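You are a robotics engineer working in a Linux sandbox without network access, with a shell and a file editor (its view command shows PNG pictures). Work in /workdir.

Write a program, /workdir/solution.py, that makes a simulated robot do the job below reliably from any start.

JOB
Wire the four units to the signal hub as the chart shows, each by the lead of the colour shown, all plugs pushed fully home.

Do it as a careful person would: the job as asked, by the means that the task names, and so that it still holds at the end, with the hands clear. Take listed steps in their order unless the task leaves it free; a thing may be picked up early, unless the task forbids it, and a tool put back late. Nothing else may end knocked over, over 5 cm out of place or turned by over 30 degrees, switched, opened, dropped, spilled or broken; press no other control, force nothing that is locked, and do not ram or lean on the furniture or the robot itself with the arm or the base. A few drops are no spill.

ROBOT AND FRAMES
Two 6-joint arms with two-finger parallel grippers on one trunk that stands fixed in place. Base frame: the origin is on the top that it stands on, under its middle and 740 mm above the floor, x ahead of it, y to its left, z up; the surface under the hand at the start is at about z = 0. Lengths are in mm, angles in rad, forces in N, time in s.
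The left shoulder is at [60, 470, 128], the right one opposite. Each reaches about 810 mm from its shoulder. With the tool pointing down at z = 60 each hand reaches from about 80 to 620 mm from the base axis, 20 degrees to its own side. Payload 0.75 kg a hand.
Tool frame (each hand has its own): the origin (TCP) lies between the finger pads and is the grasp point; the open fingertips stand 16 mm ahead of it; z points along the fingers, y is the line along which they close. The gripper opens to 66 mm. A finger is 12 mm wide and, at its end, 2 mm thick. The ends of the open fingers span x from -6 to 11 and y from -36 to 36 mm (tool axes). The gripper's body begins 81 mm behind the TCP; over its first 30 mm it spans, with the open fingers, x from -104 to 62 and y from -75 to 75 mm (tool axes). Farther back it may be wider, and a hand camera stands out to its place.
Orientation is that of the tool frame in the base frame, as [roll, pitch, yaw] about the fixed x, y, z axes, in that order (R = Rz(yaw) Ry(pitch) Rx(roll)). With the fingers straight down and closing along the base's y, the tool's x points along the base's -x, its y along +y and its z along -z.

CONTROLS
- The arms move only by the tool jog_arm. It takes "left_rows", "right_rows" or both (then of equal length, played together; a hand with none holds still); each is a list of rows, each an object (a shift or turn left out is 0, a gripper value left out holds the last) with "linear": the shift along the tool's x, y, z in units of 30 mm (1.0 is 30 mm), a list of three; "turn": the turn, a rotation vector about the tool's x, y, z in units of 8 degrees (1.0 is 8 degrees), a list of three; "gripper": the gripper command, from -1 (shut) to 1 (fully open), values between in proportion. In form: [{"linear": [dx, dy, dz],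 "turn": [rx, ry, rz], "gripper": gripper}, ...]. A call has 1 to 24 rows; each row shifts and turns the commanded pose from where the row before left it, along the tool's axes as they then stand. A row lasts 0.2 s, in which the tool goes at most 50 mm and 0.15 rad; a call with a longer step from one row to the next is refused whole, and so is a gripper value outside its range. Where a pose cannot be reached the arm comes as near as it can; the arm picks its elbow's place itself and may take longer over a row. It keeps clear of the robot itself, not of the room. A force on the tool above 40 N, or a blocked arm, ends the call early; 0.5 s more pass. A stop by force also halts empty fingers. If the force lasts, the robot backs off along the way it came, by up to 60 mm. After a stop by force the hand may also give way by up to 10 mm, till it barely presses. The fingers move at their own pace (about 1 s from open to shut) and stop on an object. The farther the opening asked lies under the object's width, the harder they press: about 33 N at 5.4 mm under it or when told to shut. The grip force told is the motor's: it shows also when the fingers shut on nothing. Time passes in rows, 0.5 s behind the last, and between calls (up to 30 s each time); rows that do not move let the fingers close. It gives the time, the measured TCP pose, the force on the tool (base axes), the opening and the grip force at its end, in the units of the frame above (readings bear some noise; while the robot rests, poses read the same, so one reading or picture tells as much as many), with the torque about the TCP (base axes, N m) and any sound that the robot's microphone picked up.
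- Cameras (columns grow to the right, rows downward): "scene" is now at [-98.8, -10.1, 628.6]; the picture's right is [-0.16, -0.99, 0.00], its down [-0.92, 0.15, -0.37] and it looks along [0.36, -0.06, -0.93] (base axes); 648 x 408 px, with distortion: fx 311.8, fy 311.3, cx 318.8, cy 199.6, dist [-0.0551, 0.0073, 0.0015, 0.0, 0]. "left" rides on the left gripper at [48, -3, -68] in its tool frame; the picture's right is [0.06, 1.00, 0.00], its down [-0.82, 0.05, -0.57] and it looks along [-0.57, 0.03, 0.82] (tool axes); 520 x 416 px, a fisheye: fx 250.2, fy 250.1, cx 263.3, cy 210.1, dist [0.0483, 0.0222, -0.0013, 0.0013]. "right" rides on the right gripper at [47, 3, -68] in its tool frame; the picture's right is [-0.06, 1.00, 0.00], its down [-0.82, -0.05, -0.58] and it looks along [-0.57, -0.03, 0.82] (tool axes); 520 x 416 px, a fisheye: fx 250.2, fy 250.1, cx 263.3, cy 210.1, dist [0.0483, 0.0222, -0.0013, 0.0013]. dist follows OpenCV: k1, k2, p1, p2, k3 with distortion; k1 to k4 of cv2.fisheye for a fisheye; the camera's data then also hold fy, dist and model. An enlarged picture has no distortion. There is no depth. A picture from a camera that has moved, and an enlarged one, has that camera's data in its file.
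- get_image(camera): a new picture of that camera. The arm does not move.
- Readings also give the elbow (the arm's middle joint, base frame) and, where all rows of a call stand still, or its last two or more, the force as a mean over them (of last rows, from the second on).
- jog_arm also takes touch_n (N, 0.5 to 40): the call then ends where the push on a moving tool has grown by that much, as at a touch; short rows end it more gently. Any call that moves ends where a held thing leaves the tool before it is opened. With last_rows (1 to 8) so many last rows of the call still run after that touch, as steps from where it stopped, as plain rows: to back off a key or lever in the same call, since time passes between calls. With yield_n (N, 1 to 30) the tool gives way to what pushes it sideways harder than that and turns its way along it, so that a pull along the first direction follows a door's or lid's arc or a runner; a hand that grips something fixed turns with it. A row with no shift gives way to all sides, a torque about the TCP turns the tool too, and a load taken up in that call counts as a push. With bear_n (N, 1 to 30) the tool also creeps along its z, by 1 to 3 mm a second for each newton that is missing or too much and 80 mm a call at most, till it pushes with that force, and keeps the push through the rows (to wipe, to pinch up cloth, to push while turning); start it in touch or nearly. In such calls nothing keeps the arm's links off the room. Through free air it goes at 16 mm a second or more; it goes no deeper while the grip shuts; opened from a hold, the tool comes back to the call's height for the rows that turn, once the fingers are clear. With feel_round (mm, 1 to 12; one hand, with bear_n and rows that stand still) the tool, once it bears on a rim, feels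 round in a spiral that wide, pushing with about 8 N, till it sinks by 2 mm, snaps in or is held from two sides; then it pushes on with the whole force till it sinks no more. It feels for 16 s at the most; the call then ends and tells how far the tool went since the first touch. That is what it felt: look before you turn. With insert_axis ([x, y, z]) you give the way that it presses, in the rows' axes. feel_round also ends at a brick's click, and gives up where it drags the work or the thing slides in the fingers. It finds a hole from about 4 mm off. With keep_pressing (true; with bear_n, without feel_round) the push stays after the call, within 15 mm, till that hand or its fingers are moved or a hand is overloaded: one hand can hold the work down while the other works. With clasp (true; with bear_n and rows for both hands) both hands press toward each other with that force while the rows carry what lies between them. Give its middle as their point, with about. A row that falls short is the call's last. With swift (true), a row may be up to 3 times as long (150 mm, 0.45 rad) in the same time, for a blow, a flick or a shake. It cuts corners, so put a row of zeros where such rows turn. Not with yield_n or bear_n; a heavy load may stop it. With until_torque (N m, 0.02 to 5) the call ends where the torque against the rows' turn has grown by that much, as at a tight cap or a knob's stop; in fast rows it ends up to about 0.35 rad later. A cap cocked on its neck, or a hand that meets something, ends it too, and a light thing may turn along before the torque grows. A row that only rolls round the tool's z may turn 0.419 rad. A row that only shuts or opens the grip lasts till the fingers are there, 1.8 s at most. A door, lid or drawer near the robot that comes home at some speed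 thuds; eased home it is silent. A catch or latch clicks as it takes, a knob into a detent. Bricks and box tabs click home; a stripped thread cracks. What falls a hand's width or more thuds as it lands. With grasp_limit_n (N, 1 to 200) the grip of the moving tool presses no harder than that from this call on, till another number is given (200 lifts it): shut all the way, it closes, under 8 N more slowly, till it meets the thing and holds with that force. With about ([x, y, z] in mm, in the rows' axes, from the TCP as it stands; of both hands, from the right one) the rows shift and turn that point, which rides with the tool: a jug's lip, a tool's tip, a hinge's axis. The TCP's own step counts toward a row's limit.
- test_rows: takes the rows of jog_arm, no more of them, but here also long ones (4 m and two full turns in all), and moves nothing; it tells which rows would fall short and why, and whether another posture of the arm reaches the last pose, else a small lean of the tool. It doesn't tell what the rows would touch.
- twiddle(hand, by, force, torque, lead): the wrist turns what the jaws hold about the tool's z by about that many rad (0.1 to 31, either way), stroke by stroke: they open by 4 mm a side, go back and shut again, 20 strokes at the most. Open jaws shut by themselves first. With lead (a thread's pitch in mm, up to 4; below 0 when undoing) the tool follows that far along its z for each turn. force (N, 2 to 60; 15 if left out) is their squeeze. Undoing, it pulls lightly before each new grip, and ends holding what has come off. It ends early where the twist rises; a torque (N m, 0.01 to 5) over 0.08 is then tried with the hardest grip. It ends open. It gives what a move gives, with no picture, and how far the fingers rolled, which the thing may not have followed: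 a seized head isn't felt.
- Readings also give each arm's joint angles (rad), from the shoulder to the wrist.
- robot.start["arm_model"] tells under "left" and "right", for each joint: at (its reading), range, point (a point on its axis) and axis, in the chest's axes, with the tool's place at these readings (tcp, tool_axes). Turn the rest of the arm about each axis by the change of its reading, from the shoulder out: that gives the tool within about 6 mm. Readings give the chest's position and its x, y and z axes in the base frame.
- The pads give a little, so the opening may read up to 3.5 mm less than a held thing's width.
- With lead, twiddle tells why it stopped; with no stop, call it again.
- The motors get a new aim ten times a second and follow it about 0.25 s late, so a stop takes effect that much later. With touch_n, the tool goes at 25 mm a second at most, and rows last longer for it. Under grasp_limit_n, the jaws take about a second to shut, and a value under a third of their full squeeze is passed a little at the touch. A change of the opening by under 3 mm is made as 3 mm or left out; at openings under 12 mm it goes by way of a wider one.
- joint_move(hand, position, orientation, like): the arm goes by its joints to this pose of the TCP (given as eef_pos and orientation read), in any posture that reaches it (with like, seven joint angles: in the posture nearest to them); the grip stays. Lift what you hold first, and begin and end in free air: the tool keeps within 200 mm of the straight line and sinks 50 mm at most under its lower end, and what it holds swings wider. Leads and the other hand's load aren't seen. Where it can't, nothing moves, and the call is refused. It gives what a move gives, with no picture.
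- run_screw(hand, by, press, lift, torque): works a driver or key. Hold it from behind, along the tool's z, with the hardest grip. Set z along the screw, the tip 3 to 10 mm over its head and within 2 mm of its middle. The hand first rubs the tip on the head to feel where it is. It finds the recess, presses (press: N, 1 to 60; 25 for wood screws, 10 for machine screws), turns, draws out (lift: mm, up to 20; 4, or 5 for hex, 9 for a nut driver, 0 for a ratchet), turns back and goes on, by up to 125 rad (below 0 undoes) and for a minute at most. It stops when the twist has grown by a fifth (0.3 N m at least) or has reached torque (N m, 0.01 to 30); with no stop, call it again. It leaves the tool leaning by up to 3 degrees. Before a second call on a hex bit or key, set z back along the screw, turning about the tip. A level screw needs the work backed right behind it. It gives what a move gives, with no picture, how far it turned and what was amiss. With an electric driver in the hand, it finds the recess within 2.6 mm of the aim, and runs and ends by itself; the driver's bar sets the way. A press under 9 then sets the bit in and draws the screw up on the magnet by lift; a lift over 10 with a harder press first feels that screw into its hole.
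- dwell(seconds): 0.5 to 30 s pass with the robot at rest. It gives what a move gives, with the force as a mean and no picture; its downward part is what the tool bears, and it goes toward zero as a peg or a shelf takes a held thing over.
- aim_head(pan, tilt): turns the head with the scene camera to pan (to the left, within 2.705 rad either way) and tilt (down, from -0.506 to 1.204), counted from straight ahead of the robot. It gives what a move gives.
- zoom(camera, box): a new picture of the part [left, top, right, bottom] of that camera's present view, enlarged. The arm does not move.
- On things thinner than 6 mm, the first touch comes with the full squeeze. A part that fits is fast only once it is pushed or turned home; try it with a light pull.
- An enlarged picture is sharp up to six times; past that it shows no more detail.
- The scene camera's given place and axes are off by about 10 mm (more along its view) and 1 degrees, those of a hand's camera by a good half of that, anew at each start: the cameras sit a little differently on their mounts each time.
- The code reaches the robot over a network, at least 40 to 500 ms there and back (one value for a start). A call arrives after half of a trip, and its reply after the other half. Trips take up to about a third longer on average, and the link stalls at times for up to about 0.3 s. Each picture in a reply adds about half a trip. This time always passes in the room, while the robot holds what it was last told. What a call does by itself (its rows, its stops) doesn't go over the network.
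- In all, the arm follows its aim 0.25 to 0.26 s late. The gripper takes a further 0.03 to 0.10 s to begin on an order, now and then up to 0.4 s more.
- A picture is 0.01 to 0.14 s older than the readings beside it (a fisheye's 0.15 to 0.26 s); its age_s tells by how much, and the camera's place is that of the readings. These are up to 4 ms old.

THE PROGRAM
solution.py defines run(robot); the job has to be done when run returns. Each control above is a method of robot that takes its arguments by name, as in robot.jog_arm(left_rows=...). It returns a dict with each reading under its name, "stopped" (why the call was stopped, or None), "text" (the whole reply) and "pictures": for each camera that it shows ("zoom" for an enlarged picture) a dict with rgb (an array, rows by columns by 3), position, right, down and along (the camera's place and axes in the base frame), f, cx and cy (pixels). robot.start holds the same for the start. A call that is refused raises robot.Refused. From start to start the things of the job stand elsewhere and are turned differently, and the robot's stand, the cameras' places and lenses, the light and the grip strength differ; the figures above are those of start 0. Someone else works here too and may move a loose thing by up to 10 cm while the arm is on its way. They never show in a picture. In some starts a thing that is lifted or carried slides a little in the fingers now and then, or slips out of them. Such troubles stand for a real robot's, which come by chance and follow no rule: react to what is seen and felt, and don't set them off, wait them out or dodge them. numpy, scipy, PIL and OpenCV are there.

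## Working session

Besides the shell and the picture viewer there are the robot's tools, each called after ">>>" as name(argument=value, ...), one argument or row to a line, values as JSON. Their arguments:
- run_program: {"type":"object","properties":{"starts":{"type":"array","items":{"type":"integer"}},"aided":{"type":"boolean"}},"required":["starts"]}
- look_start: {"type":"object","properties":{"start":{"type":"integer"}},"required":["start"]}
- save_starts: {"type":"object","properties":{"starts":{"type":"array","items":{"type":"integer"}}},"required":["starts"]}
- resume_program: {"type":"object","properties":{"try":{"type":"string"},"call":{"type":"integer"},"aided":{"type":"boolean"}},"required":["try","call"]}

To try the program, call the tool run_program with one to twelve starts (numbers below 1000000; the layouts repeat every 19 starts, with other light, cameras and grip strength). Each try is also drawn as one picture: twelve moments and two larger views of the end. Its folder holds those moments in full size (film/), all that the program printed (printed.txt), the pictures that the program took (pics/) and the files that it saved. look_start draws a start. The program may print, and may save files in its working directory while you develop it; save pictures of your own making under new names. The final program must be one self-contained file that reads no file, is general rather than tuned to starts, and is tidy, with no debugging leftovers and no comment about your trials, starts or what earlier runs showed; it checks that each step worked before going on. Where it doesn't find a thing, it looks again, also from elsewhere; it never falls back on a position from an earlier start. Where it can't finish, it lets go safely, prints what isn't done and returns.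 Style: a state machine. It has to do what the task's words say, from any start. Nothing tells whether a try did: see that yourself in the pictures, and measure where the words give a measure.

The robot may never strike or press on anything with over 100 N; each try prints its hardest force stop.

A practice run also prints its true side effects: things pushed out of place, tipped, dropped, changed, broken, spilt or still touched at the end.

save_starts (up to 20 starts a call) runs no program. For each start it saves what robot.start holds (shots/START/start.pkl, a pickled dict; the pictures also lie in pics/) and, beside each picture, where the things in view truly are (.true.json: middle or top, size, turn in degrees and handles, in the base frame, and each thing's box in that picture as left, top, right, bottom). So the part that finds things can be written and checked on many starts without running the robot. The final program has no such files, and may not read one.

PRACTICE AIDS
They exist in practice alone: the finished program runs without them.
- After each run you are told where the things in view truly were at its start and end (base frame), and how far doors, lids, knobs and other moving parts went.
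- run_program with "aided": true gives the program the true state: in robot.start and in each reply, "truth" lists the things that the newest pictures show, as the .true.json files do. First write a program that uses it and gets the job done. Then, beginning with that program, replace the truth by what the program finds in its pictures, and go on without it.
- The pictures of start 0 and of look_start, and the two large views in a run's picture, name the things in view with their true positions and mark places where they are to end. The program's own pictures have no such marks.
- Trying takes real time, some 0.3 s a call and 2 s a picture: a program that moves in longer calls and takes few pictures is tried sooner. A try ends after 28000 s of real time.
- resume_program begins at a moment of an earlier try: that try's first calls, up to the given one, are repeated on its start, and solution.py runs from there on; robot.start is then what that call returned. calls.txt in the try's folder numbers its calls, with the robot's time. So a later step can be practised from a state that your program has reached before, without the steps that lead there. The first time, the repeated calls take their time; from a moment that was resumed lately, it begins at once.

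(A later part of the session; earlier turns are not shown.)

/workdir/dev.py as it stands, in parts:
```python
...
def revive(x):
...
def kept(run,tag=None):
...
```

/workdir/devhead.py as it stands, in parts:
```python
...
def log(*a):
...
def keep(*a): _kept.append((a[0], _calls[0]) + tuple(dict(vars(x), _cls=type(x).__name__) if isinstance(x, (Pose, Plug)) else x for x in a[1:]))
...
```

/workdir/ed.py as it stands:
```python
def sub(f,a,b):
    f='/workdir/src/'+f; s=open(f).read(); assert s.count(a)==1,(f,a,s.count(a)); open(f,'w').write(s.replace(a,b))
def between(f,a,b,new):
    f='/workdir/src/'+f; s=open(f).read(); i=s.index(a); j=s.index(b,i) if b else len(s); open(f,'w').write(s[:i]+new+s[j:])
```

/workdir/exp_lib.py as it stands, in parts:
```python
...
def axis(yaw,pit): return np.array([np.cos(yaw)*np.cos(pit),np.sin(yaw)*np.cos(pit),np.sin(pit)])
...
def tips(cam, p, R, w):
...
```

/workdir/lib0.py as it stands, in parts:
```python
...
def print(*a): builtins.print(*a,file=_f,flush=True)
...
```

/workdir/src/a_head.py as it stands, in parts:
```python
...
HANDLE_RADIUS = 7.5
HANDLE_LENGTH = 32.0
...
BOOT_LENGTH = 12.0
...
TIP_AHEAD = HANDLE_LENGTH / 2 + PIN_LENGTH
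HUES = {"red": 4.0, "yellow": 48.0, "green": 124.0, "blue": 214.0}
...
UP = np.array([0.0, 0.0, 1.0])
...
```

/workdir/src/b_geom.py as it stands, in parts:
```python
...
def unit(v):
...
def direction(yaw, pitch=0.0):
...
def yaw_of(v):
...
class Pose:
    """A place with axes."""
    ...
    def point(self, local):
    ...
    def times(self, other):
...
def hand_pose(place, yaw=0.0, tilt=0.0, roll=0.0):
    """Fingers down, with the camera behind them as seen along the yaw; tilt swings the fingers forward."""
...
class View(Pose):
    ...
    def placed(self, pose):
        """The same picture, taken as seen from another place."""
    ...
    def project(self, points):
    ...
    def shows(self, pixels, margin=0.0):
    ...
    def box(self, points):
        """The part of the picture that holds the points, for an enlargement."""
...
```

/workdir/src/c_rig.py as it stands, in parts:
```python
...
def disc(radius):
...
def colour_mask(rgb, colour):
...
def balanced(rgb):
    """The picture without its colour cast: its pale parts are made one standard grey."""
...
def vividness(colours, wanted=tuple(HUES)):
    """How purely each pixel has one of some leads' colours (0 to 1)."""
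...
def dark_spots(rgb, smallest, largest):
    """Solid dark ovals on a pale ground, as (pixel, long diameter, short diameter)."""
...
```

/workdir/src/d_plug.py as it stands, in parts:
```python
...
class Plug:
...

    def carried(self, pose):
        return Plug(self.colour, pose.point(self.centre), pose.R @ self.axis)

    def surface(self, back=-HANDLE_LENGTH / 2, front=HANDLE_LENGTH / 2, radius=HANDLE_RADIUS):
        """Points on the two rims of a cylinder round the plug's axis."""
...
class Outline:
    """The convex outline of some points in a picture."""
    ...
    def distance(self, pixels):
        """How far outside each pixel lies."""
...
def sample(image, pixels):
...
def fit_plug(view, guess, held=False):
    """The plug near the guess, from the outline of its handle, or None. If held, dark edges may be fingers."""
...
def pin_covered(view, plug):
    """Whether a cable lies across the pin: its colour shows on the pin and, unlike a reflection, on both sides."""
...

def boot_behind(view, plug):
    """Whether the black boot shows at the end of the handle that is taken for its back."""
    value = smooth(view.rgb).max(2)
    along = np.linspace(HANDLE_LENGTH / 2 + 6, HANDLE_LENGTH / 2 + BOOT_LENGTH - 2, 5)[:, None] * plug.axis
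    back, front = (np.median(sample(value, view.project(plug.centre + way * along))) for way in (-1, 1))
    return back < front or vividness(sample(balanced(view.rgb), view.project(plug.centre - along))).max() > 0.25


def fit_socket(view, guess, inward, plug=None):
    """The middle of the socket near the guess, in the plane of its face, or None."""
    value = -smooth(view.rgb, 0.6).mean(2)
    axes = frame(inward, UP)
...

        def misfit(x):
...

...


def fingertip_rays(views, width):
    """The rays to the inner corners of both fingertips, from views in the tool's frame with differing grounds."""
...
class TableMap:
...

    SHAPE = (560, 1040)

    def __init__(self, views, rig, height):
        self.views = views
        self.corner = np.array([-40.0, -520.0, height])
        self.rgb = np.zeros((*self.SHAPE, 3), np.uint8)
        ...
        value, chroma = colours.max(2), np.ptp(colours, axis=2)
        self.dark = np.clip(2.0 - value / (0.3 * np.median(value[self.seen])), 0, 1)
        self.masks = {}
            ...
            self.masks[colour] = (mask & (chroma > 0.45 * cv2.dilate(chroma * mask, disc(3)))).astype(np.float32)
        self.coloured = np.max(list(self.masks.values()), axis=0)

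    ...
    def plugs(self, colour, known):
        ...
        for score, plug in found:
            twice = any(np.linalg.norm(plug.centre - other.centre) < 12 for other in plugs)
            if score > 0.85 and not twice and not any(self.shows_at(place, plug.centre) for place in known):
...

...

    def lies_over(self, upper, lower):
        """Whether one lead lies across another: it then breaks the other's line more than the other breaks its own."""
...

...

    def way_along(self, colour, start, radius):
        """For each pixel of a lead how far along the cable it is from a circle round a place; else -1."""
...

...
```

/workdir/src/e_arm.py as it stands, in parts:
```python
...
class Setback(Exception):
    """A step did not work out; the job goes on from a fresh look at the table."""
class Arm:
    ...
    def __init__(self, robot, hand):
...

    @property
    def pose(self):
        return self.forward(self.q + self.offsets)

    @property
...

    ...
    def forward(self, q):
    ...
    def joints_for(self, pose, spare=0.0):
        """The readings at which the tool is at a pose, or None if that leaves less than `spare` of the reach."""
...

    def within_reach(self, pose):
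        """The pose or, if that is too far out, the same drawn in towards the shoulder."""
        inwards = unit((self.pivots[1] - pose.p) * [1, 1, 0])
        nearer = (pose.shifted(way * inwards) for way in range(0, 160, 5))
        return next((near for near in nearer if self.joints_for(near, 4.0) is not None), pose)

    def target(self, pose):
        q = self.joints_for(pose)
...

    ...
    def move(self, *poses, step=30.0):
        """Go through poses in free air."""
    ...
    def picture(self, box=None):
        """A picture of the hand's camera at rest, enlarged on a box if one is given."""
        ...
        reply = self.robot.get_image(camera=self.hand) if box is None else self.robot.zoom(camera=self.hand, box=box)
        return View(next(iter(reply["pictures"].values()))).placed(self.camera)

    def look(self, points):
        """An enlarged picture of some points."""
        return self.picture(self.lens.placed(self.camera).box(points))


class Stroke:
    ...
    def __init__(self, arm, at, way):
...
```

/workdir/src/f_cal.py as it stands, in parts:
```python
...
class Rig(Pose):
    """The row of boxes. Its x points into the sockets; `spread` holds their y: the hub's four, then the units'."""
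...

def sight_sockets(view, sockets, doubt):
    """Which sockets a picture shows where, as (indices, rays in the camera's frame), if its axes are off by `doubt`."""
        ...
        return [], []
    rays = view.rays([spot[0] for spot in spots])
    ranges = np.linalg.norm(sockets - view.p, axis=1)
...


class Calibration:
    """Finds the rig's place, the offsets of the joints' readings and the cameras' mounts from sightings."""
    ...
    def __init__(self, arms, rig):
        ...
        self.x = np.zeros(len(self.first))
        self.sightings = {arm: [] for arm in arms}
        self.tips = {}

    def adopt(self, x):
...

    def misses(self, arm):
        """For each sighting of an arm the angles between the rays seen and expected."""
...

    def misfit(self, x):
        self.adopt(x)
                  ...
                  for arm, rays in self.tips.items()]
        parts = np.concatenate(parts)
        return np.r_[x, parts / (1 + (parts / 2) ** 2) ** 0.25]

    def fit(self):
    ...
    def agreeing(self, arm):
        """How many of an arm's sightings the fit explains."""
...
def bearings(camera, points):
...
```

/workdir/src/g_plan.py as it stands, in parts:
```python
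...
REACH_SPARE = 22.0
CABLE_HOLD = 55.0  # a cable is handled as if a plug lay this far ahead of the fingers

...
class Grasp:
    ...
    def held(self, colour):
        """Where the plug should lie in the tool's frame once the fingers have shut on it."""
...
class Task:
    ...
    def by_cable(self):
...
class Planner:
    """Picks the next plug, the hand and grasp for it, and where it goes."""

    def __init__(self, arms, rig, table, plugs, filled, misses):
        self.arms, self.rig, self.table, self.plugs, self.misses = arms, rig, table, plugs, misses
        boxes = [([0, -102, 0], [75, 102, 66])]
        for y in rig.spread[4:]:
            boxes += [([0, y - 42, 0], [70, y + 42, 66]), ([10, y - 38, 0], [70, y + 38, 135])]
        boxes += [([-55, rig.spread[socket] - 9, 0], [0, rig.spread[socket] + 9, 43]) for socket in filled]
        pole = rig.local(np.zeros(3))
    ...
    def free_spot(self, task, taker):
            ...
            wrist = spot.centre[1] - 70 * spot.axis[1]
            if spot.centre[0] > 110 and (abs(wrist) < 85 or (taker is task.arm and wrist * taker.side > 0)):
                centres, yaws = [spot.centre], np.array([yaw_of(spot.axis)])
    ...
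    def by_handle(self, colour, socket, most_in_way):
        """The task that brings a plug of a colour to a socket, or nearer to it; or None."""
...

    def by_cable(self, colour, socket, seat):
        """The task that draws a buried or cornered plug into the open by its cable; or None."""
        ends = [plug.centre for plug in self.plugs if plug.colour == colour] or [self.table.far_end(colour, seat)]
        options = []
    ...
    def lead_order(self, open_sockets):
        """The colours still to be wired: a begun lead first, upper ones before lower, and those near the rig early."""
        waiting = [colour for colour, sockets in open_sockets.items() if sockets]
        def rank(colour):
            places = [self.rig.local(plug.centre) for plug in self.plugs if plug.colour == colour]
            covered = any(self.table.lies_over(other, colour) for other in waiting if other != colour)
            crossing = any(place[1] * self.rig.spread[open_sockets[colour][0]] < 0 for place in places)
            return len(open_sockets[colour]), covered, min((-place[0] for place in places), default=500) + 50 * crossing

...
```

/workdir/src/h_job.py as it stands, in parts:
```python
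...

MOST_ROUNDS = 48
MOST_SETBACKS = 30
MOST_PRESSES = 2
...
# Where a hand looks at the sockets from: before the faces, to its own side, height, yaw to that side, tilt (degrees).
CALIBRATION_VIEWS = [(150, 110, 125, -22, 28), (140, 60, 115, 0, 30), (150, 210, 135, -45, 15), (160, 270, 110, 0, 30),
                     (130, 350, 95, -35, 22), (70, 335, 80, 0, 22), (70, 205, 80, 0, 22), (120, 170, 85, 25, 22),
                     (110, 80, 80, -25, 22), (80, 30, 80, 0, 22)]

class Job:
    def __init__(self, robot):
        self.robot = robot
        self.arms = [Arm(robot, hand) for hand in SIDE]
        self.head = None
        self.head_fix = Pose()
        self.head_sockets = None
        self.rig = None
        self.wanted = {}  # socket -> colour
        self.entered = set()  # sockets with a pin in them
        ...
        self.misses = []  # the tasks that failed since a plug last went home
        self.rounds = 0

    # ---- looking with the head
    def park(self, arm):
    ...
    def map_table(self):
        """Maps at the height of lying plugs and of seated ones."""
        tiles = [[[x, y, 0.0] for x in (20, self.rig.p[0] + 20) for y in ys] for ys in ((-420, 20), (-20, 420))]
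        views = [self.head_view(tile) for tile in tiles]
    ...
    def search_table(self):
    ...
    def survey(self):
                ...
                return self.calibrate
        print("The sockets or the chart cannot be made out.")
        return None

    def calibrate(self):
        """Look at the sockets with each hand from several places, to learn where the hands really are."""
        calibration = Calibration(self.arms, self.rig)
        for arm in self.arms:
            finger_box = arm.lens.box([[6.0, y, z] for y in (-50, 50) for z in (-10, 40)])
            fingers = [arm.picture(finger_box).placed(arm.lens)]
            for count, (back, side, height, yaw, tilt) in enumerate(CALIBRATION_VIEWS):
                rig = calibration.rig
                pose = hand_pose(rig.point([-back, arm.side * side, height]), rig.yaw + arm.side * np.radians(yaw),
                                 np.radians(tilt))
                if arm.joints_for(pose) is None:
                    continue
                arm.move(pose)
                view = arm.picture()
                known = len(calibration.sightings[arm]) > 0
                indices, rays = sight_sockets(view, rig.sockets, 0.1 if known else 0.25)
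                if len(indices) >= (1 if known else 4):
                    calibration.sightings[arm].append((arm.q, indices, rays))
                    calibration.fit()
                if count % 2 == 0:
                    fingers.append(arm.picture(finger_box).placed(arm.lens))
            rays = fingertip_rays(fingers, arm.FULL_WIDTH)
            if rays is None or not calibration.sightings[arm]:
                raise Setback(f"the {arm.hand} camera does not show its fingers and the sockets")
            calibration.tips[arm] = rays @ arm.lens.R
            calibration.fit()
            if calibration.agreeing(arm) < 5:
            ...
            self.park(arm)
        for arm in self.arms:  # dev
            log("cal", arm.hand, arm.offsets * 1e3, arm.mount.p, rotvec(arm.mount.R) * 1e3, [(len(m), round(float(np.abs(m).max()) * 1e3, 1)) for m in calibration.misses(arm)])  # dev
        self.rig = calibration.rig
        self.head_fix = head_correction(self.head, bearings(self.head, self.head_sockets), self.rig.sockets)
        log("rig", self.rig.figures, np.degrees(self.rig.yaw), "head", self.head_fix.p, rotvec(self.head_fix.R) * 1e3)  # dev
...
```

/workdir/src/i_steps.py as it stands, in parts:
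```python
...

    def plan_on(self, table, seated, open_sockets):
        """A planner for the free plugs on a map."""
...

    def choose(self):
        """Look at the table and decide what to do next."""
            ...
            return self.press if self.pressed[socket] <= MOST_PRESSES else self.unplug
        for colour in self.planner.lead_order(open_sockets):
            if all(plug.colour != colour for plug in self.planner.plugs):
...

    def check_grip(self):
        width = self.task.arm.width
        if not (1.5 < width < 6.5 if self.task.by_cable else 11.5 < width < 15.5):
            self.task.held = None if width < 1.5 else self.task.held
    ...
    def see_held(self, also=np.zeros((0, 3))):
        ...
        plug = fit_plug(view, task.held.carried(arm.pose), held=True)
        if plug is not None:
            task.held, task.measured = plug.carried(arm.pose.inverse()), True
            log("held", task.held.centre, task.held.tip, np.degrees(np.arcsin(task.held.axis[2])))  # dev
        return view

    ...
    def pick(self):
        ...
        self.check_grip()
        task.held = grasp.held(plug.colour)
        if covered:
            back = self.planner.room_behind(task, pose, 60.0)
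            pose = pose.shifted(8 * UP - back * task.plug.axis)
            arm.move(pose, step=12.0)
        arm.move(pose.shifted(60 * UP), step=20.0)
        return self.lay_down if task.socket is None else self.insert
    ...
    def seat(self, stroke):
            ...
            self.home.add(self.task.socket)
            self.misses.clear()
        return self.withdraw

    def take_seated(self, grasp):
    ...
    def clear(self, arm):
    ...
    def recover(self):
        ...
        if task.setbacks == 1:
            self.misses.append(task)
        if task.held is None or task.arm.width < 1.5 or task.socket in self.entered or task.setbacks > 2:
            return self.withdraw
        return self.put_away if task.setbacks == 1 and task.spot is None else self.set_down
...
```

View /workdir/tmp/m.png

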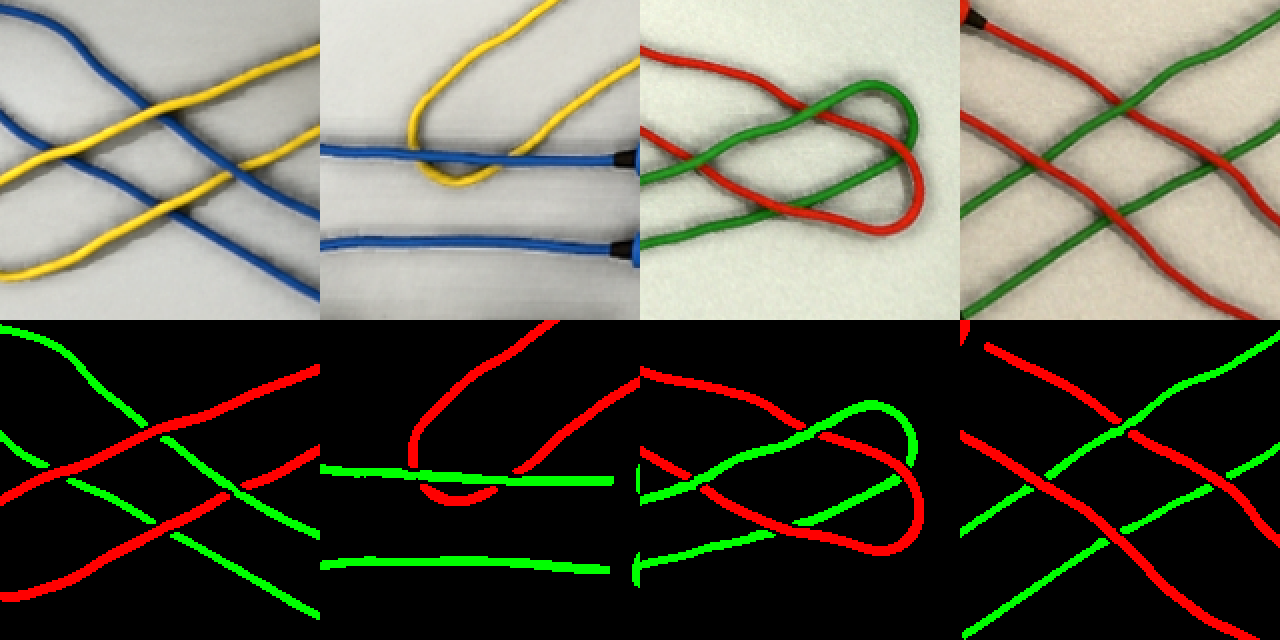

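```bash
cd /workdir && cp -r src src_bak2 && python3 - <<'E'
from ed import *
between('d_plug.py','def boot_behind','def fit_socket','''def boot_behind(view, plug):
    """Whether what shows behind the handle is the black boot and not the gleaming pin."""
    across = unit(np.cross(plug.axis, plug.centre - view.p))
    pixels = view.project([plug.centre - back * plug.axis + aside * across for aside in np.linspace(-2.4, 2.4, 5)
                           for back in HANDLE_LENGTH / 2 + np.arange(1.0, BOOT_LENGTH)])
    in_view = (Outline(view, plug.surface(radius=HANDLE_RADIUS + 0.5)).distance(pixels) > 2.0) & view.shows(pixels)
    return (sample(balanced(view.rgb), pixels).min(1)[in_view] > 45.0).sum() <= 0.2 * in_view.sum()


''')
sub('d_plug.py','SHAPE = (560, 1040)','SHAPE = (600, 1040)')
sub('d_plug.py','np.array([-40.0, -520.0, height])','np.array([-80.0, -520.0, height])')
between('d_plug.py','        self.dark = np.clip(2.0','        self.coloured =','''        self.dark = np.clip(2.0 - value / (0.3 * np.median(value[self.seen])), 0, 1) * self.seen
        self.masks = {}
        neutral = balanced(self.rgb)
        for colour in HUES:
            least = 0.4 if colour == "yellow" else 0.25  # deep shadows are yellowish
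            mask = colour_mask(self.rgb, colour) & self.seen & (cv2.dilate(vividness(neutral, [colour]), disc(3)) > least)
            self.masks[colour] = (mask & (chroma > 0.45 * cv2.dilate(chroma * mask, disc(3)))).astype(np.float32)
''')
between('d_plug.py','    def lies_over','    def way_along','')
sub('g_plan.py','''            covered = any(self.table.lies_over(other, colour) for other in waiting if other != colour)
''','')
sub('g_plan.py','return len(open_sockets[colour]), covered, min(','return len(open_sockets[colour]), min(')
sub('g_plan.py','a begun lead first, upper ones before lower, and those near the rig early.','a begun lead first, then those that lie near the rig.')
sub('g_plan.py','''    def __init__(self, arms, rig, table, plugs, filled, misses):
        self.arms, self.rig, self.table, self.plugs, self.misses = arms, rig, table, plugs, misses
''','''    def __init__(self, arms, rig, table, plugs, seated, misses):
        self.arms, self.rig, self.table, self.plugs, self.misses = arms, rig, table, plugs, misses
        self.seats = {plug.colour: plug.centre for plug in seated.values()}
''')
sub('g_plan.py','for socket in filled]','for socket in seated]')
sub('g_plan.py','''            if spot.centre[0] > 110 and (abs(wrist)''','''            slack = np.linalg.norm(spot.centre - self.seats.get(spot.colour, spot.centre)) < CABLE_SPAN
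            if slack and spot.centre[0] > 110 and (abs(wrist)''')
sub('g_plan.py','CABLE_HOLD = 55.0','CABLE_SPAN = 400.0  # how far apart the plugs of a lead may be taken\nCABLE_HOLD = 55.0')
sub('g_plan.py','''    def by_cable(self, colour, socket, seat):
        """The task that draws a buried or cornered plug into the open by its cable; or None."""
''','''    def by_cable(self, colour, socket):
        """The task that draws a buried or cornered plug into the open by its cable; or None."""
        seat = self.seats.get(colour, self.rig.point([200.0, 0.0, 0.0]))
''')
between('e_arm.py','    def within_reach','    def target','''    def within_reach(self, pose):
        """The pose or, if that is too far from the shoulder or too near it, the same shifted till it can be reached."""
        inwards = unit((self.pivots[1] - pose.p) * [1, 1, 0])
        shifted = (pose.shifted(way * inwards) for way in sorted(range(-100, 160, 5), key=abs))
        return next((near for near in shifted if self.joints_for(near, 4.0) is not None), pose)

''')
# calibration
between('f_cal.py','def sight_sockets','    rays = view.rays','''def sight_sockets(view, spots, sockets, doubt):
    """Which sockets a view's spots are, as (indices, rays in the camera's frame), if its axes are off by `doubt`."""
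    if not spots:
        return [], []
''')
sub('f_cal.py','''        self.sightings = {arm: [] for arm in arms}
        self.tips = {}
''','''        self.views = {arm: [] for arm in arms}
        self.sightings = {arm: [] for arm in arms}
        self.tips = {}
        self.adopt(self.x)
''')
between('f_cal.py','    def misses(self','    def misfit(self, x)','''    def add(self, arm):
        """Take in a picture. The hub's sockets look alike, so the first that counts has to show a unit's too."""
        view = arm.picture()
        spots = dark_spots(view.rgb, 3.0, 26.0)
        self.views[arm].append((arm.q, view, spots))
        keep("calview", arm.hand, arm.q, view)  # dev
        if self.sightings[arm]:
            self.match(arm, 0.1)
        else:
            indices, rays = sight_sockets(view, spots, self.rig.sockets, 0.25)
            log("first", indices)  # dev
            if len(indices) > 4:
                self.sightings[arm] = [(arm.q, indices, rays)]
                self.fit()

    def match(self, arm, doubt):
        """Name the sockets in all of an arm's pictures afresh, and fit again."""
        sightings = [(q, *sight_sockets(view.placed(arm.camera_at(q)), spots, self.rig.sockets, doubt))
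                     for q, view, spots in self.views[arm]]
        self.sightings[arm] = [sighting for sighting in sightings if sighting[1]]
        self.fit()

    def misses(self, arm):
        """For each sighting of an arm the angles between the rays seen and expected."""
        return [bearings(arm.camera_at(q), self.rig.sockets[indices]) - rays for q, indices, rays in self.sightings[arm]]

''')
sub('f_cal.py','''        parts = np.concatenate(parts)
''','''        parts = np.concatenate([[], *parts])
''')
sub('e_arm.py','''    @property
    def camera(self):
        return self.pose.times(self.lens).times(self.mount)
''','''    def camera_at(self, q):
        return self.forward(q + self.offsets).times(self.lens).times(self.mount)
''')
sub('e_arm.py','.placed(self.camera)\n','.placed(self.camera_at(self.q))\n')
sub('e_arm.py','self.lens.placed(self.camera).box','self.lens.placed(self.camera_at(self.q)).box')
between('h_job.py','CALIBRATION_VIEWS =','\n\nclass Job','''CALIBRATION_VIEWS = [(100, 110, 170, -12, 30), (110, 50, 160, 0, 35), (150, 110, 120, -22, 28), (150, 210, 135, -45, 15),
                     (160, 270, 110, 0, 30), (130, 350, 95, -35, 22), (70, 335, 80, 0, 22), (70, 205, 80, 0, 22),
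                     (120, 170, 85, 25, 22), (110, 80, 80, -25, 22), (80, 30, 80, 0, 22)]
''')
between('h_job.py','        calibration = Calibration(self.arms','        for arm in self.arms:  # dev','''        calibration = Calibration(self.arms, self.rig)
        change = 8.0 * (self.surveys - 1)
        for arm in self.arms:
            finger_box = arm.lens.box([[6.0, y, z] for y in (-50, 50) for z in (-10, 40)])
            fingers = [arm.picture(finger_box).placed(arm.lens)]
            for count, (back, side, height, yaw, tilt) in enumerate(CALIBRATION_VIEWS):
                rig = calibration.rig
                pose = hand_pose(rig.point([-back, arm.side * (side + change), height + change]),
                                 rig.yaw + arm.side * np.radians(yaw), np.radians(tilt))
                if arm.joints_for(pose) is None:
                    continue
                arm.move(pose)
                calibration.add(arm)
                if count % 2 == 0:
                    fingers.append(arm.picture(finger_box).placed(arm.lens))
            self.park(arm)
            rays = fingertip_rays(fingers, arm.FULL_WIDTH)
            if rays is None:
                raise Setback(f"the {arm.hand} camera does not show the fingertips")
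            calibration.tips[arm] = rays @ arm.lens.R
            calibration.fit()
        for arm in self.arms:
            calibration.match(arm, 0.03)
''')
sub('h_job.py','''        self.rig = calibration.rig
''','''        if min(calibration.agreeing(arm) for arm in self.arms) < 7:
            raise Setback("the hands' views of the sockets do not agree")
        self.rig = calibration.rig
''')
sub('h_job.py','''        self.head_fix = Pose()
        for arm in self.arms:
            self.park(arm)
''','''        self.surveys += 1
        if self.surveys > MOST_SURVEYS:
            return None
        for arm in self.arms:
            self.park(arm)
''')
sub('h_job.py','''        print("The sockets or the chart cannot be made out.")
        return None
''','''        raise Setback("the sockets or the chart cannot be made out")
''')
sub('h_job.py','MOST_ROUNDS = 48\n','MOST_SURVEYS = 4\nMOST_ROUNDS = 48\n')
sub('h_job.py','''        self.rounds = 0
''','''        self.fumbles = Counter()  # colour -> misses at its handle since it was last drawn by its cable
        self.turned = []  # plugs that a hand's camera found to point the other way than the map suggests
        self.surveys = 0
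        self.rounds = 0
''')
sub('h_job.py','for x in (20, self.rig.p[0] + 20) for y in ys]','for x in (-50, self.rig.p[0] + 20) for y in ys]')
between('i_steps.py','    def plan_on','    def choose','''    def plan_on(self, table, seated, open_sockets, spare=0):
        """A planner for the free plugs on a map, with some spare finds of each colour."""
        known = [plug.centre for plug in seated.values()]
        plugs = [plug for colour, sockets in open_sockets.items() if sockets
                 for plug in table.plugs(colour, known)[:len(sockets) + spare]]
        plugs = [next((other for other in self.turned[::-1] if other.overlaps(plug)), plug) for plug in plugs]
        return Planner(self.arms, self.rig, table, plugs, seated, self.misses)

''')
between('i_steps.py','        for colour in self.planner.lead_order','    def check_grip','''        colours = self.planner.lead_order(open_sockets)
        if all(plug.colour != colours[0] for plug in self.planner.plugs):
            second_look = self.plan_on(self.search_table(), seated, open_sockets)
            self.planner.plugs += [plug for plug in second_look.plugs if plug.colour == colours[0]]
        self.task = self.next_task(colours, open_sockets)
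        if self.task is None:
            self.planner = self.plan_on(self.search_table(), seated, open_sockets, spare=2)
            self.task = self.next_task(colours, open_sockets)
        if self.task is None:
            print("No plug that is left can be taken.")
            return None
        log("TASK", self.task.arm.hand, self.task.plug, self.task.grasp, self.task.socket, self.task.spot)  # dev
        return self.pick

    def next_task(self, colours, open_sockets):
        """Take a plug by its handle; if that is buried or was missed twice, draw it out by its cable first."""
        for colour in colours:
            socket = open_sockets[colour][0]
            task = self.planner.by_handle(colour, socket, 4.0) if self.fumbles[colour] < 2 else None
            task = task or self.planner.by_cable(colour, socket) or self.planner.by_handle(colour, socket, np.inf)
            if task is not None:
                return task
        return None

    def see_lying(self, guess):
        """Where a plug that is not held really is, and whether a cable lies across its pin."""
        view = self.task.arm.look(guess.surface(-40.0, TIP_AHEAD, 18.0))
        keep("lying", view, guess)  # dev
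        plug = fit_plug(view, guess)
        if plug is None:
            raise Setback(f"the {guess.colour} plug does not show where it was seen")
        if not boot_behind(view, plug):
            self.turned.append(Plug(plug.colour, guess.centre, direction(yaw_of(-plug.axis))))
            raise Setback(f"the {guess.colour} plug points the other way")
        log("lying", plug.centre, np.degrees(yaw_of(plug.axis)), np.degrees(plug.axis[2]), "moved", plug.centre - guess.centre)  # dev
        return plug, pin_covered(view, plug)

''')
sub('d_plug.py','''    def carried(self, pose):''','''    def overlaps(self, other):
        return self.colour == other.colour and np.linalg.norm(self.centre - other.centre) < 12.0

    def carried(self, pose):''')
sub('d_plug.py','twice = any(np.linalg.norm(plug.centre - other.centre) < 12 for other in plugs)','twice = any(plug.overlaps(other) for other in plugs)')
sub('i_steps.py','11.5 < width < 15.5','11.5 < width < 14.7')
sub('i_steps.py','''        if plug is not None:
            task.held, task.measured''','''        if plug is not None:
            if not boot_behind(view, plug):
                raise Setback("the plug is held the wrong way round")
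            task.held, task.measured''')
sub('i_steps.py','''        task.held = grasp.held(plug.colour)
        if covered:''','''        task.held = grasp.held(plug.colour)
        self.turned.clear()
        if task.by_cable:
            self.fumbles[plug.colour] = 0
        if covered:''')
sub('i_steps.py','''            pose = pose.shifted(8 * UP - back * task.plug.axis)
            arm.move(pose, step=12.0)
        arm.move(pose.shifted(60 * UP), step=20.0)''','''            pose = arm.within_reach(pose.shifted(8 * UP - back * task.plug.axis))
            arm.move(pose, step=12.0)
        arm.move(arm.within_reach(pose.shifted(60 * UP)), step=20.0)''')
sub('i_steps.py','''            self.misses.clear()
''','''            self.misses.clear()
            self.fumbles.clear()
''')
sub('i_steps.py','''            self.misses.append(task)
''','''            self.misses.append(task)
            self.fumbles[task.plug.colour] += -1 if task.by_cable else 1
''')
E
grep -n "\.camera\b" src/*.py; python3 build.py dev
```

```text
1783 lines
```

>>> run_program(
  starts=[3,5,13,0,1,6,8],
)

```text
start 3: the program ran to its end; ended at 467 s after 472 calls; force stops 0; side effects: none; picture: runs/026_start3/film.png
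truly, at the start (base frame, mm): yellow jack lead middle [230.0, -168.0, 5.0]; yellow jack plug middle [156.0, -24.0, 7.0], turned -161.0 degrees; yellow jack plug middle [195.0, -13.0, 7.0], turned -164.0 degrees; red jack lead middle [150.0, 246.0, 3.0]; red jack plug middle [182.0, 89.0, 8.0], turned -164.0 degrees; red jack plug middle [224.0, 103.0, 8.0], turned 24.0 degrees; blue jack lead middle [227.0, -180.0, 4.0]; blue jack plug middle [287.0, -32.0, 8.0], turned 168.0 degrees; blue jack plug middle [323.0, -53.0, 8.0], turned -24.0 degrees; green jack lead middle [342.0, 234.0, 3.0]; green jack plug middle [287.0, 86.0, 8.0], turned 157.0 degrees; green jack plug middle [329.0, 72.0, 8.0], turned -18.0 degrees; wiring chart middle [615.0, 51.0, 133.0], turned -90.0 degrees
truly, at the end (base frame, mm): yellow jack lead middle [230.0, -168.0, 5.0]; yellow jack plug middle [156.0, -24.0, 7.0], turned -161.0 degrees; yellow jack plug middle [195.0, -13.0, 7.0], turned -164.0 degrees; red jack lead middle [150.0, 246.0, 3.0]; red jack plug middle [182.0, 89.0, 8.0], turned -164.0 degrees; red jack plug middle [224.0, 103.0, 8.0], turned 24.0 degrees; blue jack lead middle [227.0, -180.0, 4.0]; blue jack plug middle [287.0, -32.0, 8.0], turned 168.0 degrees; blue jack plug middle [323.0, -53.0, 8.0], turned -24.0 degrees; green jack lead middle [342.0, 234.0, 3.0]; green jack plug middle [287.0, 86.0, 8.0], turned 157.0 degrees; green jack plug middle [329.0, 72.0, 8.0], turned -18.0 degrees; output hub middle [300.0, 625.0, 25.0], turned -90.0 degrees; large bearing middle [215.0, 670.0, 5.0], turned 180.0 degrees; lobed disc middle [300.0, 726.0, 9.0], turned -73.0 degrees; three-armed cover middle [421.0, 680.0, 9.0], turned -90.0 degrees
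Setback: the hands' views of the sockets do not agree.
Setback: the hands' views of the sockets do not agree.
Setback: the hands' views of the sockets do not agree.
Setback: the hands' views of the sockets do not agree.
Not done: the yellow lead's hub end, the red lead's hub end, the blue lead's hub end, the green lead's hub end, the yellow lead's unit end, the red lead's unit end, the blue lead's unit end, the green lead's unit end.

start 5: the program ran to its end; ended at 442 s after 472 calls; force stops 0; side effects: none; picture: runs/026_start5/film.png
truly, at the start (base frame, mm): yellow jack lead middle [66.0, -170.0, 3.0]; yellow jack plug middle [96.0, -12.0, 8.0], turned -8.0 degrees; yellow jack plug middle [138.0, -26.0, 8.0], turned -14.0 degrees; red jack lead middle [34.0, 245.0, 3.0]; red jack plug middle [91.0, 94.0, 8.0], turned -155.0 degrees; red jack plug middle [130.0, 115.0, 8.0], turned 33.0 degrees; blue jack lead middle [195.0, -185.0, 3.0]; blue jack plug middle [205.0, -25.0, 8.0], turned 163.0 degrees; blue jack plug middle [248.0, -34.0, 8.0], turned 146.0 degrees; green jack lead middle [309.0, 346.0, 3.0]; green jack plug middle [273.0, 192.0, 8.0], turned 164.0 degrees; green jack plug middle [317.0, 184.0, 8.0], turned -10.0 degrees; wiring chart middle [558.0, -85.0, 133.0], turned -93.0 degrees
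truly, at the end (base frame, mm): yellow jack lead middle [66.0, -170.0, 3.0]; yellow jack plug middle [96.0, -12.0, 8.0], turned -8.0 degrees; yellow jack plug middle [138.0, -26.0, 8.0], turned -14.0 degrees; red jack lead middle [34.0, 245.0, 3.0]; red jack plug middle [91.0, 94.0, 8.0], turned -155.0 degrees; red jack plug middle [130.0, 115.0, 8.0], turned 33.0 degrees; blue jack lead middle [195.0, -185.0, 3.0]; blue jack plug middle [205.0, -25.0, 8.0], turned 163.0 degrees; blue jack plug middle [248.0, -34.0, 8.0], turned 146.0 degrees; green jack lead middle [309.0, 346.0, 3.0]; green jack plug middle [273.0, 192.0, 8.0], turned 164.0 degrees; green jack plug middle [317.0, 184.0, 8.0], turned -10.0 degrees; output hub middle [250.0, 625.0, 25.0], turned -90.0 degrees; large bearing middle [165.0, 670.0, 5.0], turned 180.0 degrees; three-armed cover middle [371.0, 680.0, 9.0], turned -90.0 degrees; lobed disc middle [250.0, 726.0, 9.0], turned -73.0 degrees
Setback: the right camera does not show the fingertips.
Setback: the right camera does not show the fingertips.
Setback: the right camera does not show the fingertips.
Setback: the right camera does not show the fingertips.
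Not done: the yellow lead's hub end, the red lead's hub end, the blue lead's hub end, the green lead's hub end, the yellow lead's unit end, the red lead's unit end, the blue lead's unit end, the green lead's unit end.

start 13: the program ran to its end; ended at 740 s after 731 calls; force stops 0; side effects: none; picture: runs/026_start13/film.png
truly, at the start (base frame, mm): yellow jack lead middle [189.0, -164.0, 3.0]; yellow jack plug middle [145.0, -10.0, 8.0], turned 18.0 degrees; yellow jack plug middle [188.0, -4.0, 8.0], turned 13.0 degrees; red jack lead middle [219.0, 274.0, 3.0]; red jack plug middle [191.0, 115.0, 8.0], turned 174.0 degrees; red jack plug middle [235.0, 113.0, 8.0], turned 2.0 degrees; blue jack lead middle [329.0, -172.0, 3.0]; blue jack plug middle [247.0, -34.0, 8.0], turned -163.0 degrees; blue jack plug middle [287.0, -16.0, 8.0], turned -179.0 degrees; green jack lead middle [364.0, 316.0, 3.0]; green jack plug middle [289.0, 187.0, 8.0], turned 131.0 degrees; green jack plug middle [324.0, 159.0, 8.0], turned -37.0 degrees; wiring chart middle [615.0, -54.0, 133.0], turned -88.0 degrees
truly, at the end (base frame, mm): yellow jack lead middle [302.0, 189.0, 20.0]; yellow jack plug middle [398.0, 43.0, 34.0], turned -94.0 degrees; yellow jack plug middle [398.0, 355.0, 34.0], turned -91.0 degrees; red jack lead middle [256.0, 88.0, 15.0]; red jack plug middle [398.0, -49.0, 34.0], turned -90.0 degrees; red jack plug middle [398.0, 225.0, 34.0], turned -120.0 degrees; blue jack lead middle [277.0, -66.0, 17.0]; blue jack plug middle [398.0, 89.0, 34.0], turned -87.0 degrees; blue jack plug middle [398.0, -185.0, 34.0], turned 80.0 degrees; green jack lead middle [263.0, -161.0, 15.0]; green jack plug middle [398.0, -315.0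, 34.0], turned -92.0 degrees; green jack plug middle [398.0, -3.0, 34.0], turned 92.0 degrees; output hub middle [300.0, 625.0, 25.0], turned -90.0 degrees; large bearing middle [215.0, 670.0, 5.0], turned 180.0 degrees; lobed disc middle [300.0, 726.0, 9.0], turned -73.0 degrees; three-armed cover middle [421.0, 680.0, 9.0], turned -90.0 degrees
All plugs are home.

start 0: the program ran to its end; ended at 795 s after 653 calls; force stops 0; side effects: none; picture: runs/026_start0/film.png
truly, at the start (base frame, mm): yellow jack lead middle [112.0, -227.0, 3.0]; yellow jack plug middle [92.0, -68.0, 8.0], turned 9.0 degrees; yellow jack plug middle [136.0, -68.0, 8.0], turned 4.0 degrees; red jack lead middle [109.0, 231.0, 3.0]; red jack plug middle [73.0, 74.0, 8.0], turned 171.0 degrees; red jack plug middle [117.0, 70.0, 8.0], turned -1.0 degrees; blue jack lead middle [272.0, -205.0, 3.0]; blue jack plug middle [218.0, -61.0, 8.0], turned -158.0 degrees; blue jack plug middle [258.0, -42.0, 8.0], turned 175.0 degrees; green jack lead middle [183.0, 240.0, 3.0]; green jack plug middle [170.0, 80.0, 8.0], turned 171.0 degrees; green jack plug middle [214.0, 82.0, 8.0], turned 6.0 degrees; wiring chart middle [496.0, -45.0, 133.0], turned -87.0 degrees
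truly, at the end (base frame, mm): yellow jack lead middle [198.0, 186.0, 21.0]; yellow jack plug middle [298.0, 43.0, 34.0], turned -90.0 degrees; yellow jack plug middle [298.0, 355.0, 34.0], turned -91.0 degrees; red jack lead middle [156.0, 89.0, 14.0]; red jack plug middle [298.0, -49.0, 34.0], turned 100.0 degrees; red jack plug middle [298.0, 225.0, 34.0], turned 93.0 degrees; blue jack lead middle [180.0, -51.0, 14.0]; blue jack plug middle [298.0, -185.0, 34.0], turned -81.0 degrees; blue jack plug middle [298.0, 89.0, 34.0], turned 90.0 degrees; green jack lead middle [253.0, -128.0, 20.0]; green jack plug middle [298.0, -3.0, 34.0], turned -88.0 degrees; green jack plug middle [298.0, -315.0, 34.0], turned 89.0 degrees; output hub middle [200.0, 625.0, 25.0], turned -90.0 degrees; three-armed cover middle [321.0, 680.0, 9.0], turned -90.0 degrees; large bearing middle [115.0, 670.0, 5.0], turned 180.0 degrees; lobed disc middle [200.0, 726.0, 9.0], turned -73.0 degrees
All plugs are home.

start 1: the program ran to its end; ended at 800 s after 781 calls; force stops 0; side effects: none; picture: runs/026_start1/film.png
truly, at the start (base frame, mm): yellow jack lead middle [127.0, -172.0, 3.0]; yellow jack plug middle [179.0, -20.0, 8.0], turned -16.0 degrees; yellow jack plug middle [218.0, -40.0, 8.0], turned -21.0 degrees; red jack lead middle [207.0, 310.0, 3.0]; red jack plug middle [164.0, 154.0, 8.0], turned 169.0 degrees; red jack plug middle [208.0, 149.0, 8.0], turned -3.0 degrees; blue jack lead middle [323.0, -293.0, 3.0]; blue jack plug middle [300.0, -134.0, 8.0], turned 174.0 degrees; blue jack plug middle [344.0, -134.0, 8.0], turned 158.0 degrees; green jack lead middle [313.0, 345.0, 3.0]; green jack plug middle [330.0, 185.0, 8.0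], turned -178.0 degrees; green jack plug middle [373.0, 196.0, 8.0], turned 17.0 degrees; wiring chart middle [595.0, 71.0, 133.0], turned -91.0 degrees
truly, at the end (base frame, mm): yellow jack lead middle [267.0, 182.0, 17.0]; yellow jack plug middle [398.0, 355.0, 34.0], turned 90.0 degrees; yellow jack plug middle [398.0, 43.0, 34.0], turned 90.0 degrees; red jack lead middle [269.0, 102.0, 18.0]; red jack plug middle [398.0, -49.0, 34.0], turned -120.0 degrees; red jack plug middle [398.0, 225.0, 34.0], turned 133.0 degrees; blue jack lead middle [315.0, -14.0, 22.0]; blue jack plug middle [398.0, -185.0, 34.0], turned 88.0 degrees; blue jack plug middle [398.0, 89.0, 34.0], turned 89.0 degrees; green jack lead middle [300.0, -107.0, 27.0]; green jack plug middle [398.0, -315.0, 34.0], turned -92.0 degrees; green jack plug middle [398.0, -3.0, 34.0], turned 91.0 degrees; output hub middle [300.0, 625.0, 25.0], turned -90.0 degrees; large bearing middle [215.0, 670.0, 5.0], turned 180.0 degrees; lobed disc middle [300.0, 726.0, 9.0], turned -73.0 degrees; three-armed cover middle [421.0, 680.0, 9.0], turned -90.0 degrees
Setback: a cable rides on the pin.
All plugs are home.

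start 6: the program ran to its end; ended at 1518 s after 1064 calls; force stops 0; side effects: none; picture: runs/026_start6/film.png
truly, at the start (base frame, mm): yellow jack lead middle [195.0, -246.0, 3.0]; yellow jack plug middle [174.0, -87.0, 8.0], turned 10.0 degrees; yellow jack plug middle [218.0, -87.0, 8.0], turned 5.0 degrees; red jack lead middle [154.0, 167.0, 3.0]; red jack plug middle [127.0, 8.0, 8.0], turned 175.0 degrees; red jack plug middle [171.0, 7.0, 8.0], turned 3.0 degrees; blue jack lead middle [312.0, -181.0, 3.0]; blue jack plug middle [275.0, -24.0, 8.0], turned 180.0 degrees; blue jack plug middle [318.0, -20.0, 8.0], turned 163.0 degrees; green jack lead middle [280.0, 307.0, 3.0]; green jack plug middle [256.0, 148.0, 8.0], turned 168.0 degrees; green jack plug middle [300.0, 148.0, 8.0], turned 2.0 degrees; wiring chart middle [613.0, 20.0, 133.0], turned -91.0 degrees
truly, at the end (base frame, mm): yellow jack lead middle [264.0, 199.0, 16.0]; yellow jack plug middle [398.0, 355.0, 34.0], turned -87.0 degrees; yellow jack plug middle [398.0, 43.0, 34.0], turned 90.0 degrees; red jack lead middle [256.0, 89.0, 16.0]; red jack plug middle [398.0, -49.0, 34.0], turned -87.0 degrees; red jack plug middle [398.0, 225.0, 34.0], turned 91.0 degrees; blue jack lead middle [257.0, -47.0, 13.0]; blue jack plug middle [398.0, 89.0, 34.0], turned 88.0 degrees; blue jack plug middle [398.0, -185.0, 34.0], turned -87.0 degrees; green jack lead middle [360.0, -134.0, 22.0]; green jack plug middle [397.0, -3.0, 34.0], turned -90.0 degrees; green jack plug middle [398.0, -315.0, 34.0], turned 90.0 degrees; output hub middle [300.0, 625.0, 25.0], turned -90.0 degrees; large bearing middle [215.0, 670.0, 5.0], turned 180.0 degrees; lobed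 disc middle [300.0, 726.0, 9.0], turned -73.0 degrees; three-armed cover middle [421.0, 680.0, 9.0], turned -90.0 degrees
Setback: the hands' views of the sockets do not agree.
Setback: the hands' views of the sockets do not agree.
All plugs are home.

start 8: the program ran to its end; ended at 1119 s after 866 calls; force stops 1, the hardest at 44 N; side effects: none; picture: runs/026_start8/film.png
truly, at the start (base frame, mm): yellow jack lead middle [192.0, -201.0, 3.0]; yellow jack plug middle [147.0, -46.0, 8.0], turned 19.0 degrees; yellow jack plug middle [190.0, -40.0, 8.0], turned 14.0 degrees; red jack lead middle [158.0, 224.0, 3.0]; red jack plug middle [167.0, 63.0, 8.0], turned -173.0 degrees; red jack plug middle [211.0, 72.0, 8.0], turned 15.0 degrees; blue jack lead middle [338.0, -159.0, 3.0]; blue jack plug middle [271.0, -17.0, 8.0], turned -158.0 degrees; blue jack plug middle [311.0, 1.0, 8.0], turned -166.0 degrees; green jack lead middle [249.0, 311.0, 3.0]; green jack plug middle [292.0, 156.0, 8.0], turned -168.0 degrees; green jack plug middle [333.0, 173.0, 8.0], turned 26.0 degrees; wiring chart middle [602.0, 26.0, 133.0], turned -86.0 degrees
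truly, at the end (base frame, mm): yellow jack lead middle [340.0, 214.0, 14.0]; yellow jack plug middle [398.0, 43.0, 34.0], turned 85.0 degrees; yellow jack plug middle [398.0, 355.0, 34.0], turned -91.0 degrees; red jack lead middle [262.0, 78.0, 14.0]; red jack plug middle [398.0, -49.0, 34.0], turned -90.0 degrees; red jack plug middle [398.0, 225.0, 34.0], turned -91.0 degrees; blue jack lead middle [297.0, -72.0, 34.0]; blue jack plug middle [398.0, -185.0, 34.0], turned 89.0 degrees; blue jack plug middle [398.0, 89.0, 34.0], turned -87.0 degrees; green jack lead middle [300.0, -152.0, 14.0]; green jack plug middle [397.0, -3.0, 34.0], turned -90.0 degrees; green jack plug middle [398.0, -315.0, 34.0], turned 90.0 degrees; output hub middle [300.0, 625.0, 25.0], turned -90.0 degrees; large bearing middle [215.0, 670.0, 5.0], turned 180.0 degrees; lobed disc middle [300.0, 726.0, 9.0], turned -73.0 degrees; three-armed cover middle [421.0, 680.0, 9.0], turned -90.0 degrees
Setback: the plug lies badly in the fingers.
Setback: the plug lies badly in the fingers.
All plugs are home.
```

```bash
cd /workdir; for s in 3 6 13 0 1 8; do echo $s; grep -h '] cal \|] first' runs/026_start$s/out.txt | head -4 | cut -c1-260; done; a=$(ls runs/026_start5/pics/*_zoom.png | sort -t/ -k4 -n | awk -F/ '{n=$4+0; if(n>66&&n<125)print}' | head -7); python3 mont.py tmp/m.png 4 0.5 $a
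```

```text
3
[22] first [1, 2, 3]
[27] first [0, 1, 4, 5]
[30] first [1, 2, 3]
[35] first [0, 4]
6
[22] first [0, 1, 2, 3, 4, 5]
[70] first [2, 3, 6, 7]
[75] first [0, 1, 2, 3]
[78] first [1, 2, 3]
13
[22] first [0, 1, 2, 3, 4, 5]
[70] first [0, 1, 2, 3, 6, 7]
[113] cal left [  5.6   2.3   3.2 -46.5  10.4   5.9] [  3.1   2.9 -19.1] [-5.4 10.1  3.1] [(6, 1.1), (6, 1.3), (5, 1.3), (3, 2.9), (5, 0.8), (2, 1.4), (1, 2.0), (3, 1.2), (4, 4.1), (5, 2.8), (5, 2.7)]
[113] cal right [ 12.4  -4.3   3.5   1.9 -36.4   7.8] [-1.9  1.2 14. ] [ -3.5 -10.7  -2. ] [(6, 2.6), (6, 1.1), (4, 1.1), (4, 2.1), (2, 2.5), (3, 2.4), (1, 1.8), (1, 1.1), (2, 6.7), (5, 1.2), (3, 2.5)]
0
[22] first [0, 1, 2, 3]
[27] first [1, 2, 3, 6]
[30] first [0, 1, 2]
[35] first [1, 2, 3, 4]
1
[22] first [0, 1, 2, 3, 4, 5]
[70] first [0, 1, 2, 3, 6, 7]
[113] cal left [ -5.3  -6.3  11.2  23.3 -29.3 -10.6] [ 2.9  4.3 -6.4] [4.3 5.  2.8] [(6, 0.8), (7, 0.9), (4, 2.1), (2, 1.3), (3, 0.7), (2, 1.2), (1, 2.1), (3, 1.7), (4, 5.1), (5, 2.1), (4, 1.4)]
[113] cal right [ 13.8   2.2   2.5 -42.5 -14.7  73.9] [ 0.3  5.9 -4.9] [13.  -2.9 13.4] [(6, 1.6), (6, 1.7), (4, 1.6), (3, 2.0), (3, 2.3), (2, 1.2), (1, 1.0), (2, 0.9), (3, 4.6), (5, 2.3), (3, 2.0)]
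8
[22] first [0, 1, 2, 3, 5]
[70] first [0, 1, 2, 3, 6, 7]
[113] cal left [  7.7   1.3   2.9   5.8 -22.1  55.6] [4.2 3.2 3. ] [ 3.1 13.3 -4.9] [(6, 1.5), (7, 0.8), (5, 1.5), (4, 1.9), (2, 1.1), (3, 2.4), (1, 1.2), (1, 0.7), (3, 6.9), (5, 2.0), (3, 1.1)]
[113] cal right [ 13.6   7.7  -4.2 -53.6   5.7 -40.3] [ 0.1 -3.1 10.5] [ -4.6 -10.1   0.7] [(6, 1.7), (6, 1.2), (5, 1.4), (3, 3.0), (4, 1.3), (2, 1.5), (1, 0.9), (2, 0.7), (4, 3.1), (5, 2.2), (3, 1.1)]
```

View /workdir/tmp/m.png

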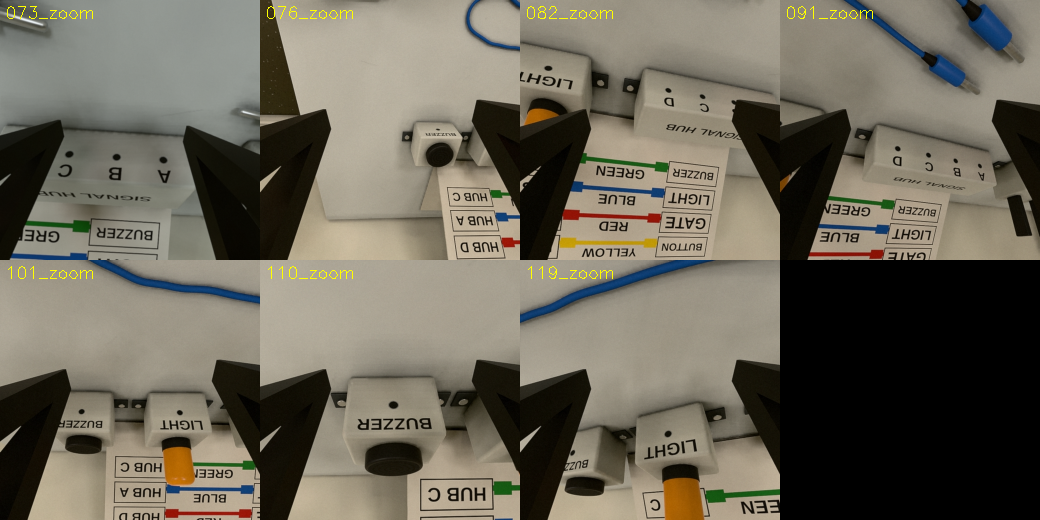

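```bash
cd /workdir && cat > t18.py <<'E'
exec(open('dev.py').read())
import re
ims=[]
for run,idx in (('026_start3',(0,1,2)),('026_start6',(11,12)),('026_start0',(0,))):
    fig=[float(x) for x in re.search(r'rig \[(.*?)\]',open(f'runs/{run}/out.txt').read())[1].split()]
    rig=Rig(*fig); vs=kept(run,'calview')
    for i in idx:
        v=revive(vs[i][4]); im=np.ascontiguousarray(np.clip(v.rgb*1.3,0,255).astype(np.uint8))
        for p in v.project(rig.sockets): cv2.drawMarker(im,tuple(p.round().astype(int)),(0,255,0),0,8)
        sp=dark_spots(v.rgb,3,26)
        for p,l,s in sp: cv2.circle(im,tuple(p.round().astype(int)),8,(255,0,255))
        ims.append(cv2.resize(im[60:300],None,fx=1.25,fy=1.25))
cv2.imwrite('tmp/m.png',np.vstack([np.hstack(ims[i:i+2]) for i in (0,2,4)])[...,::-1])
E
python3 t18.py
```

```text
(no output)
```

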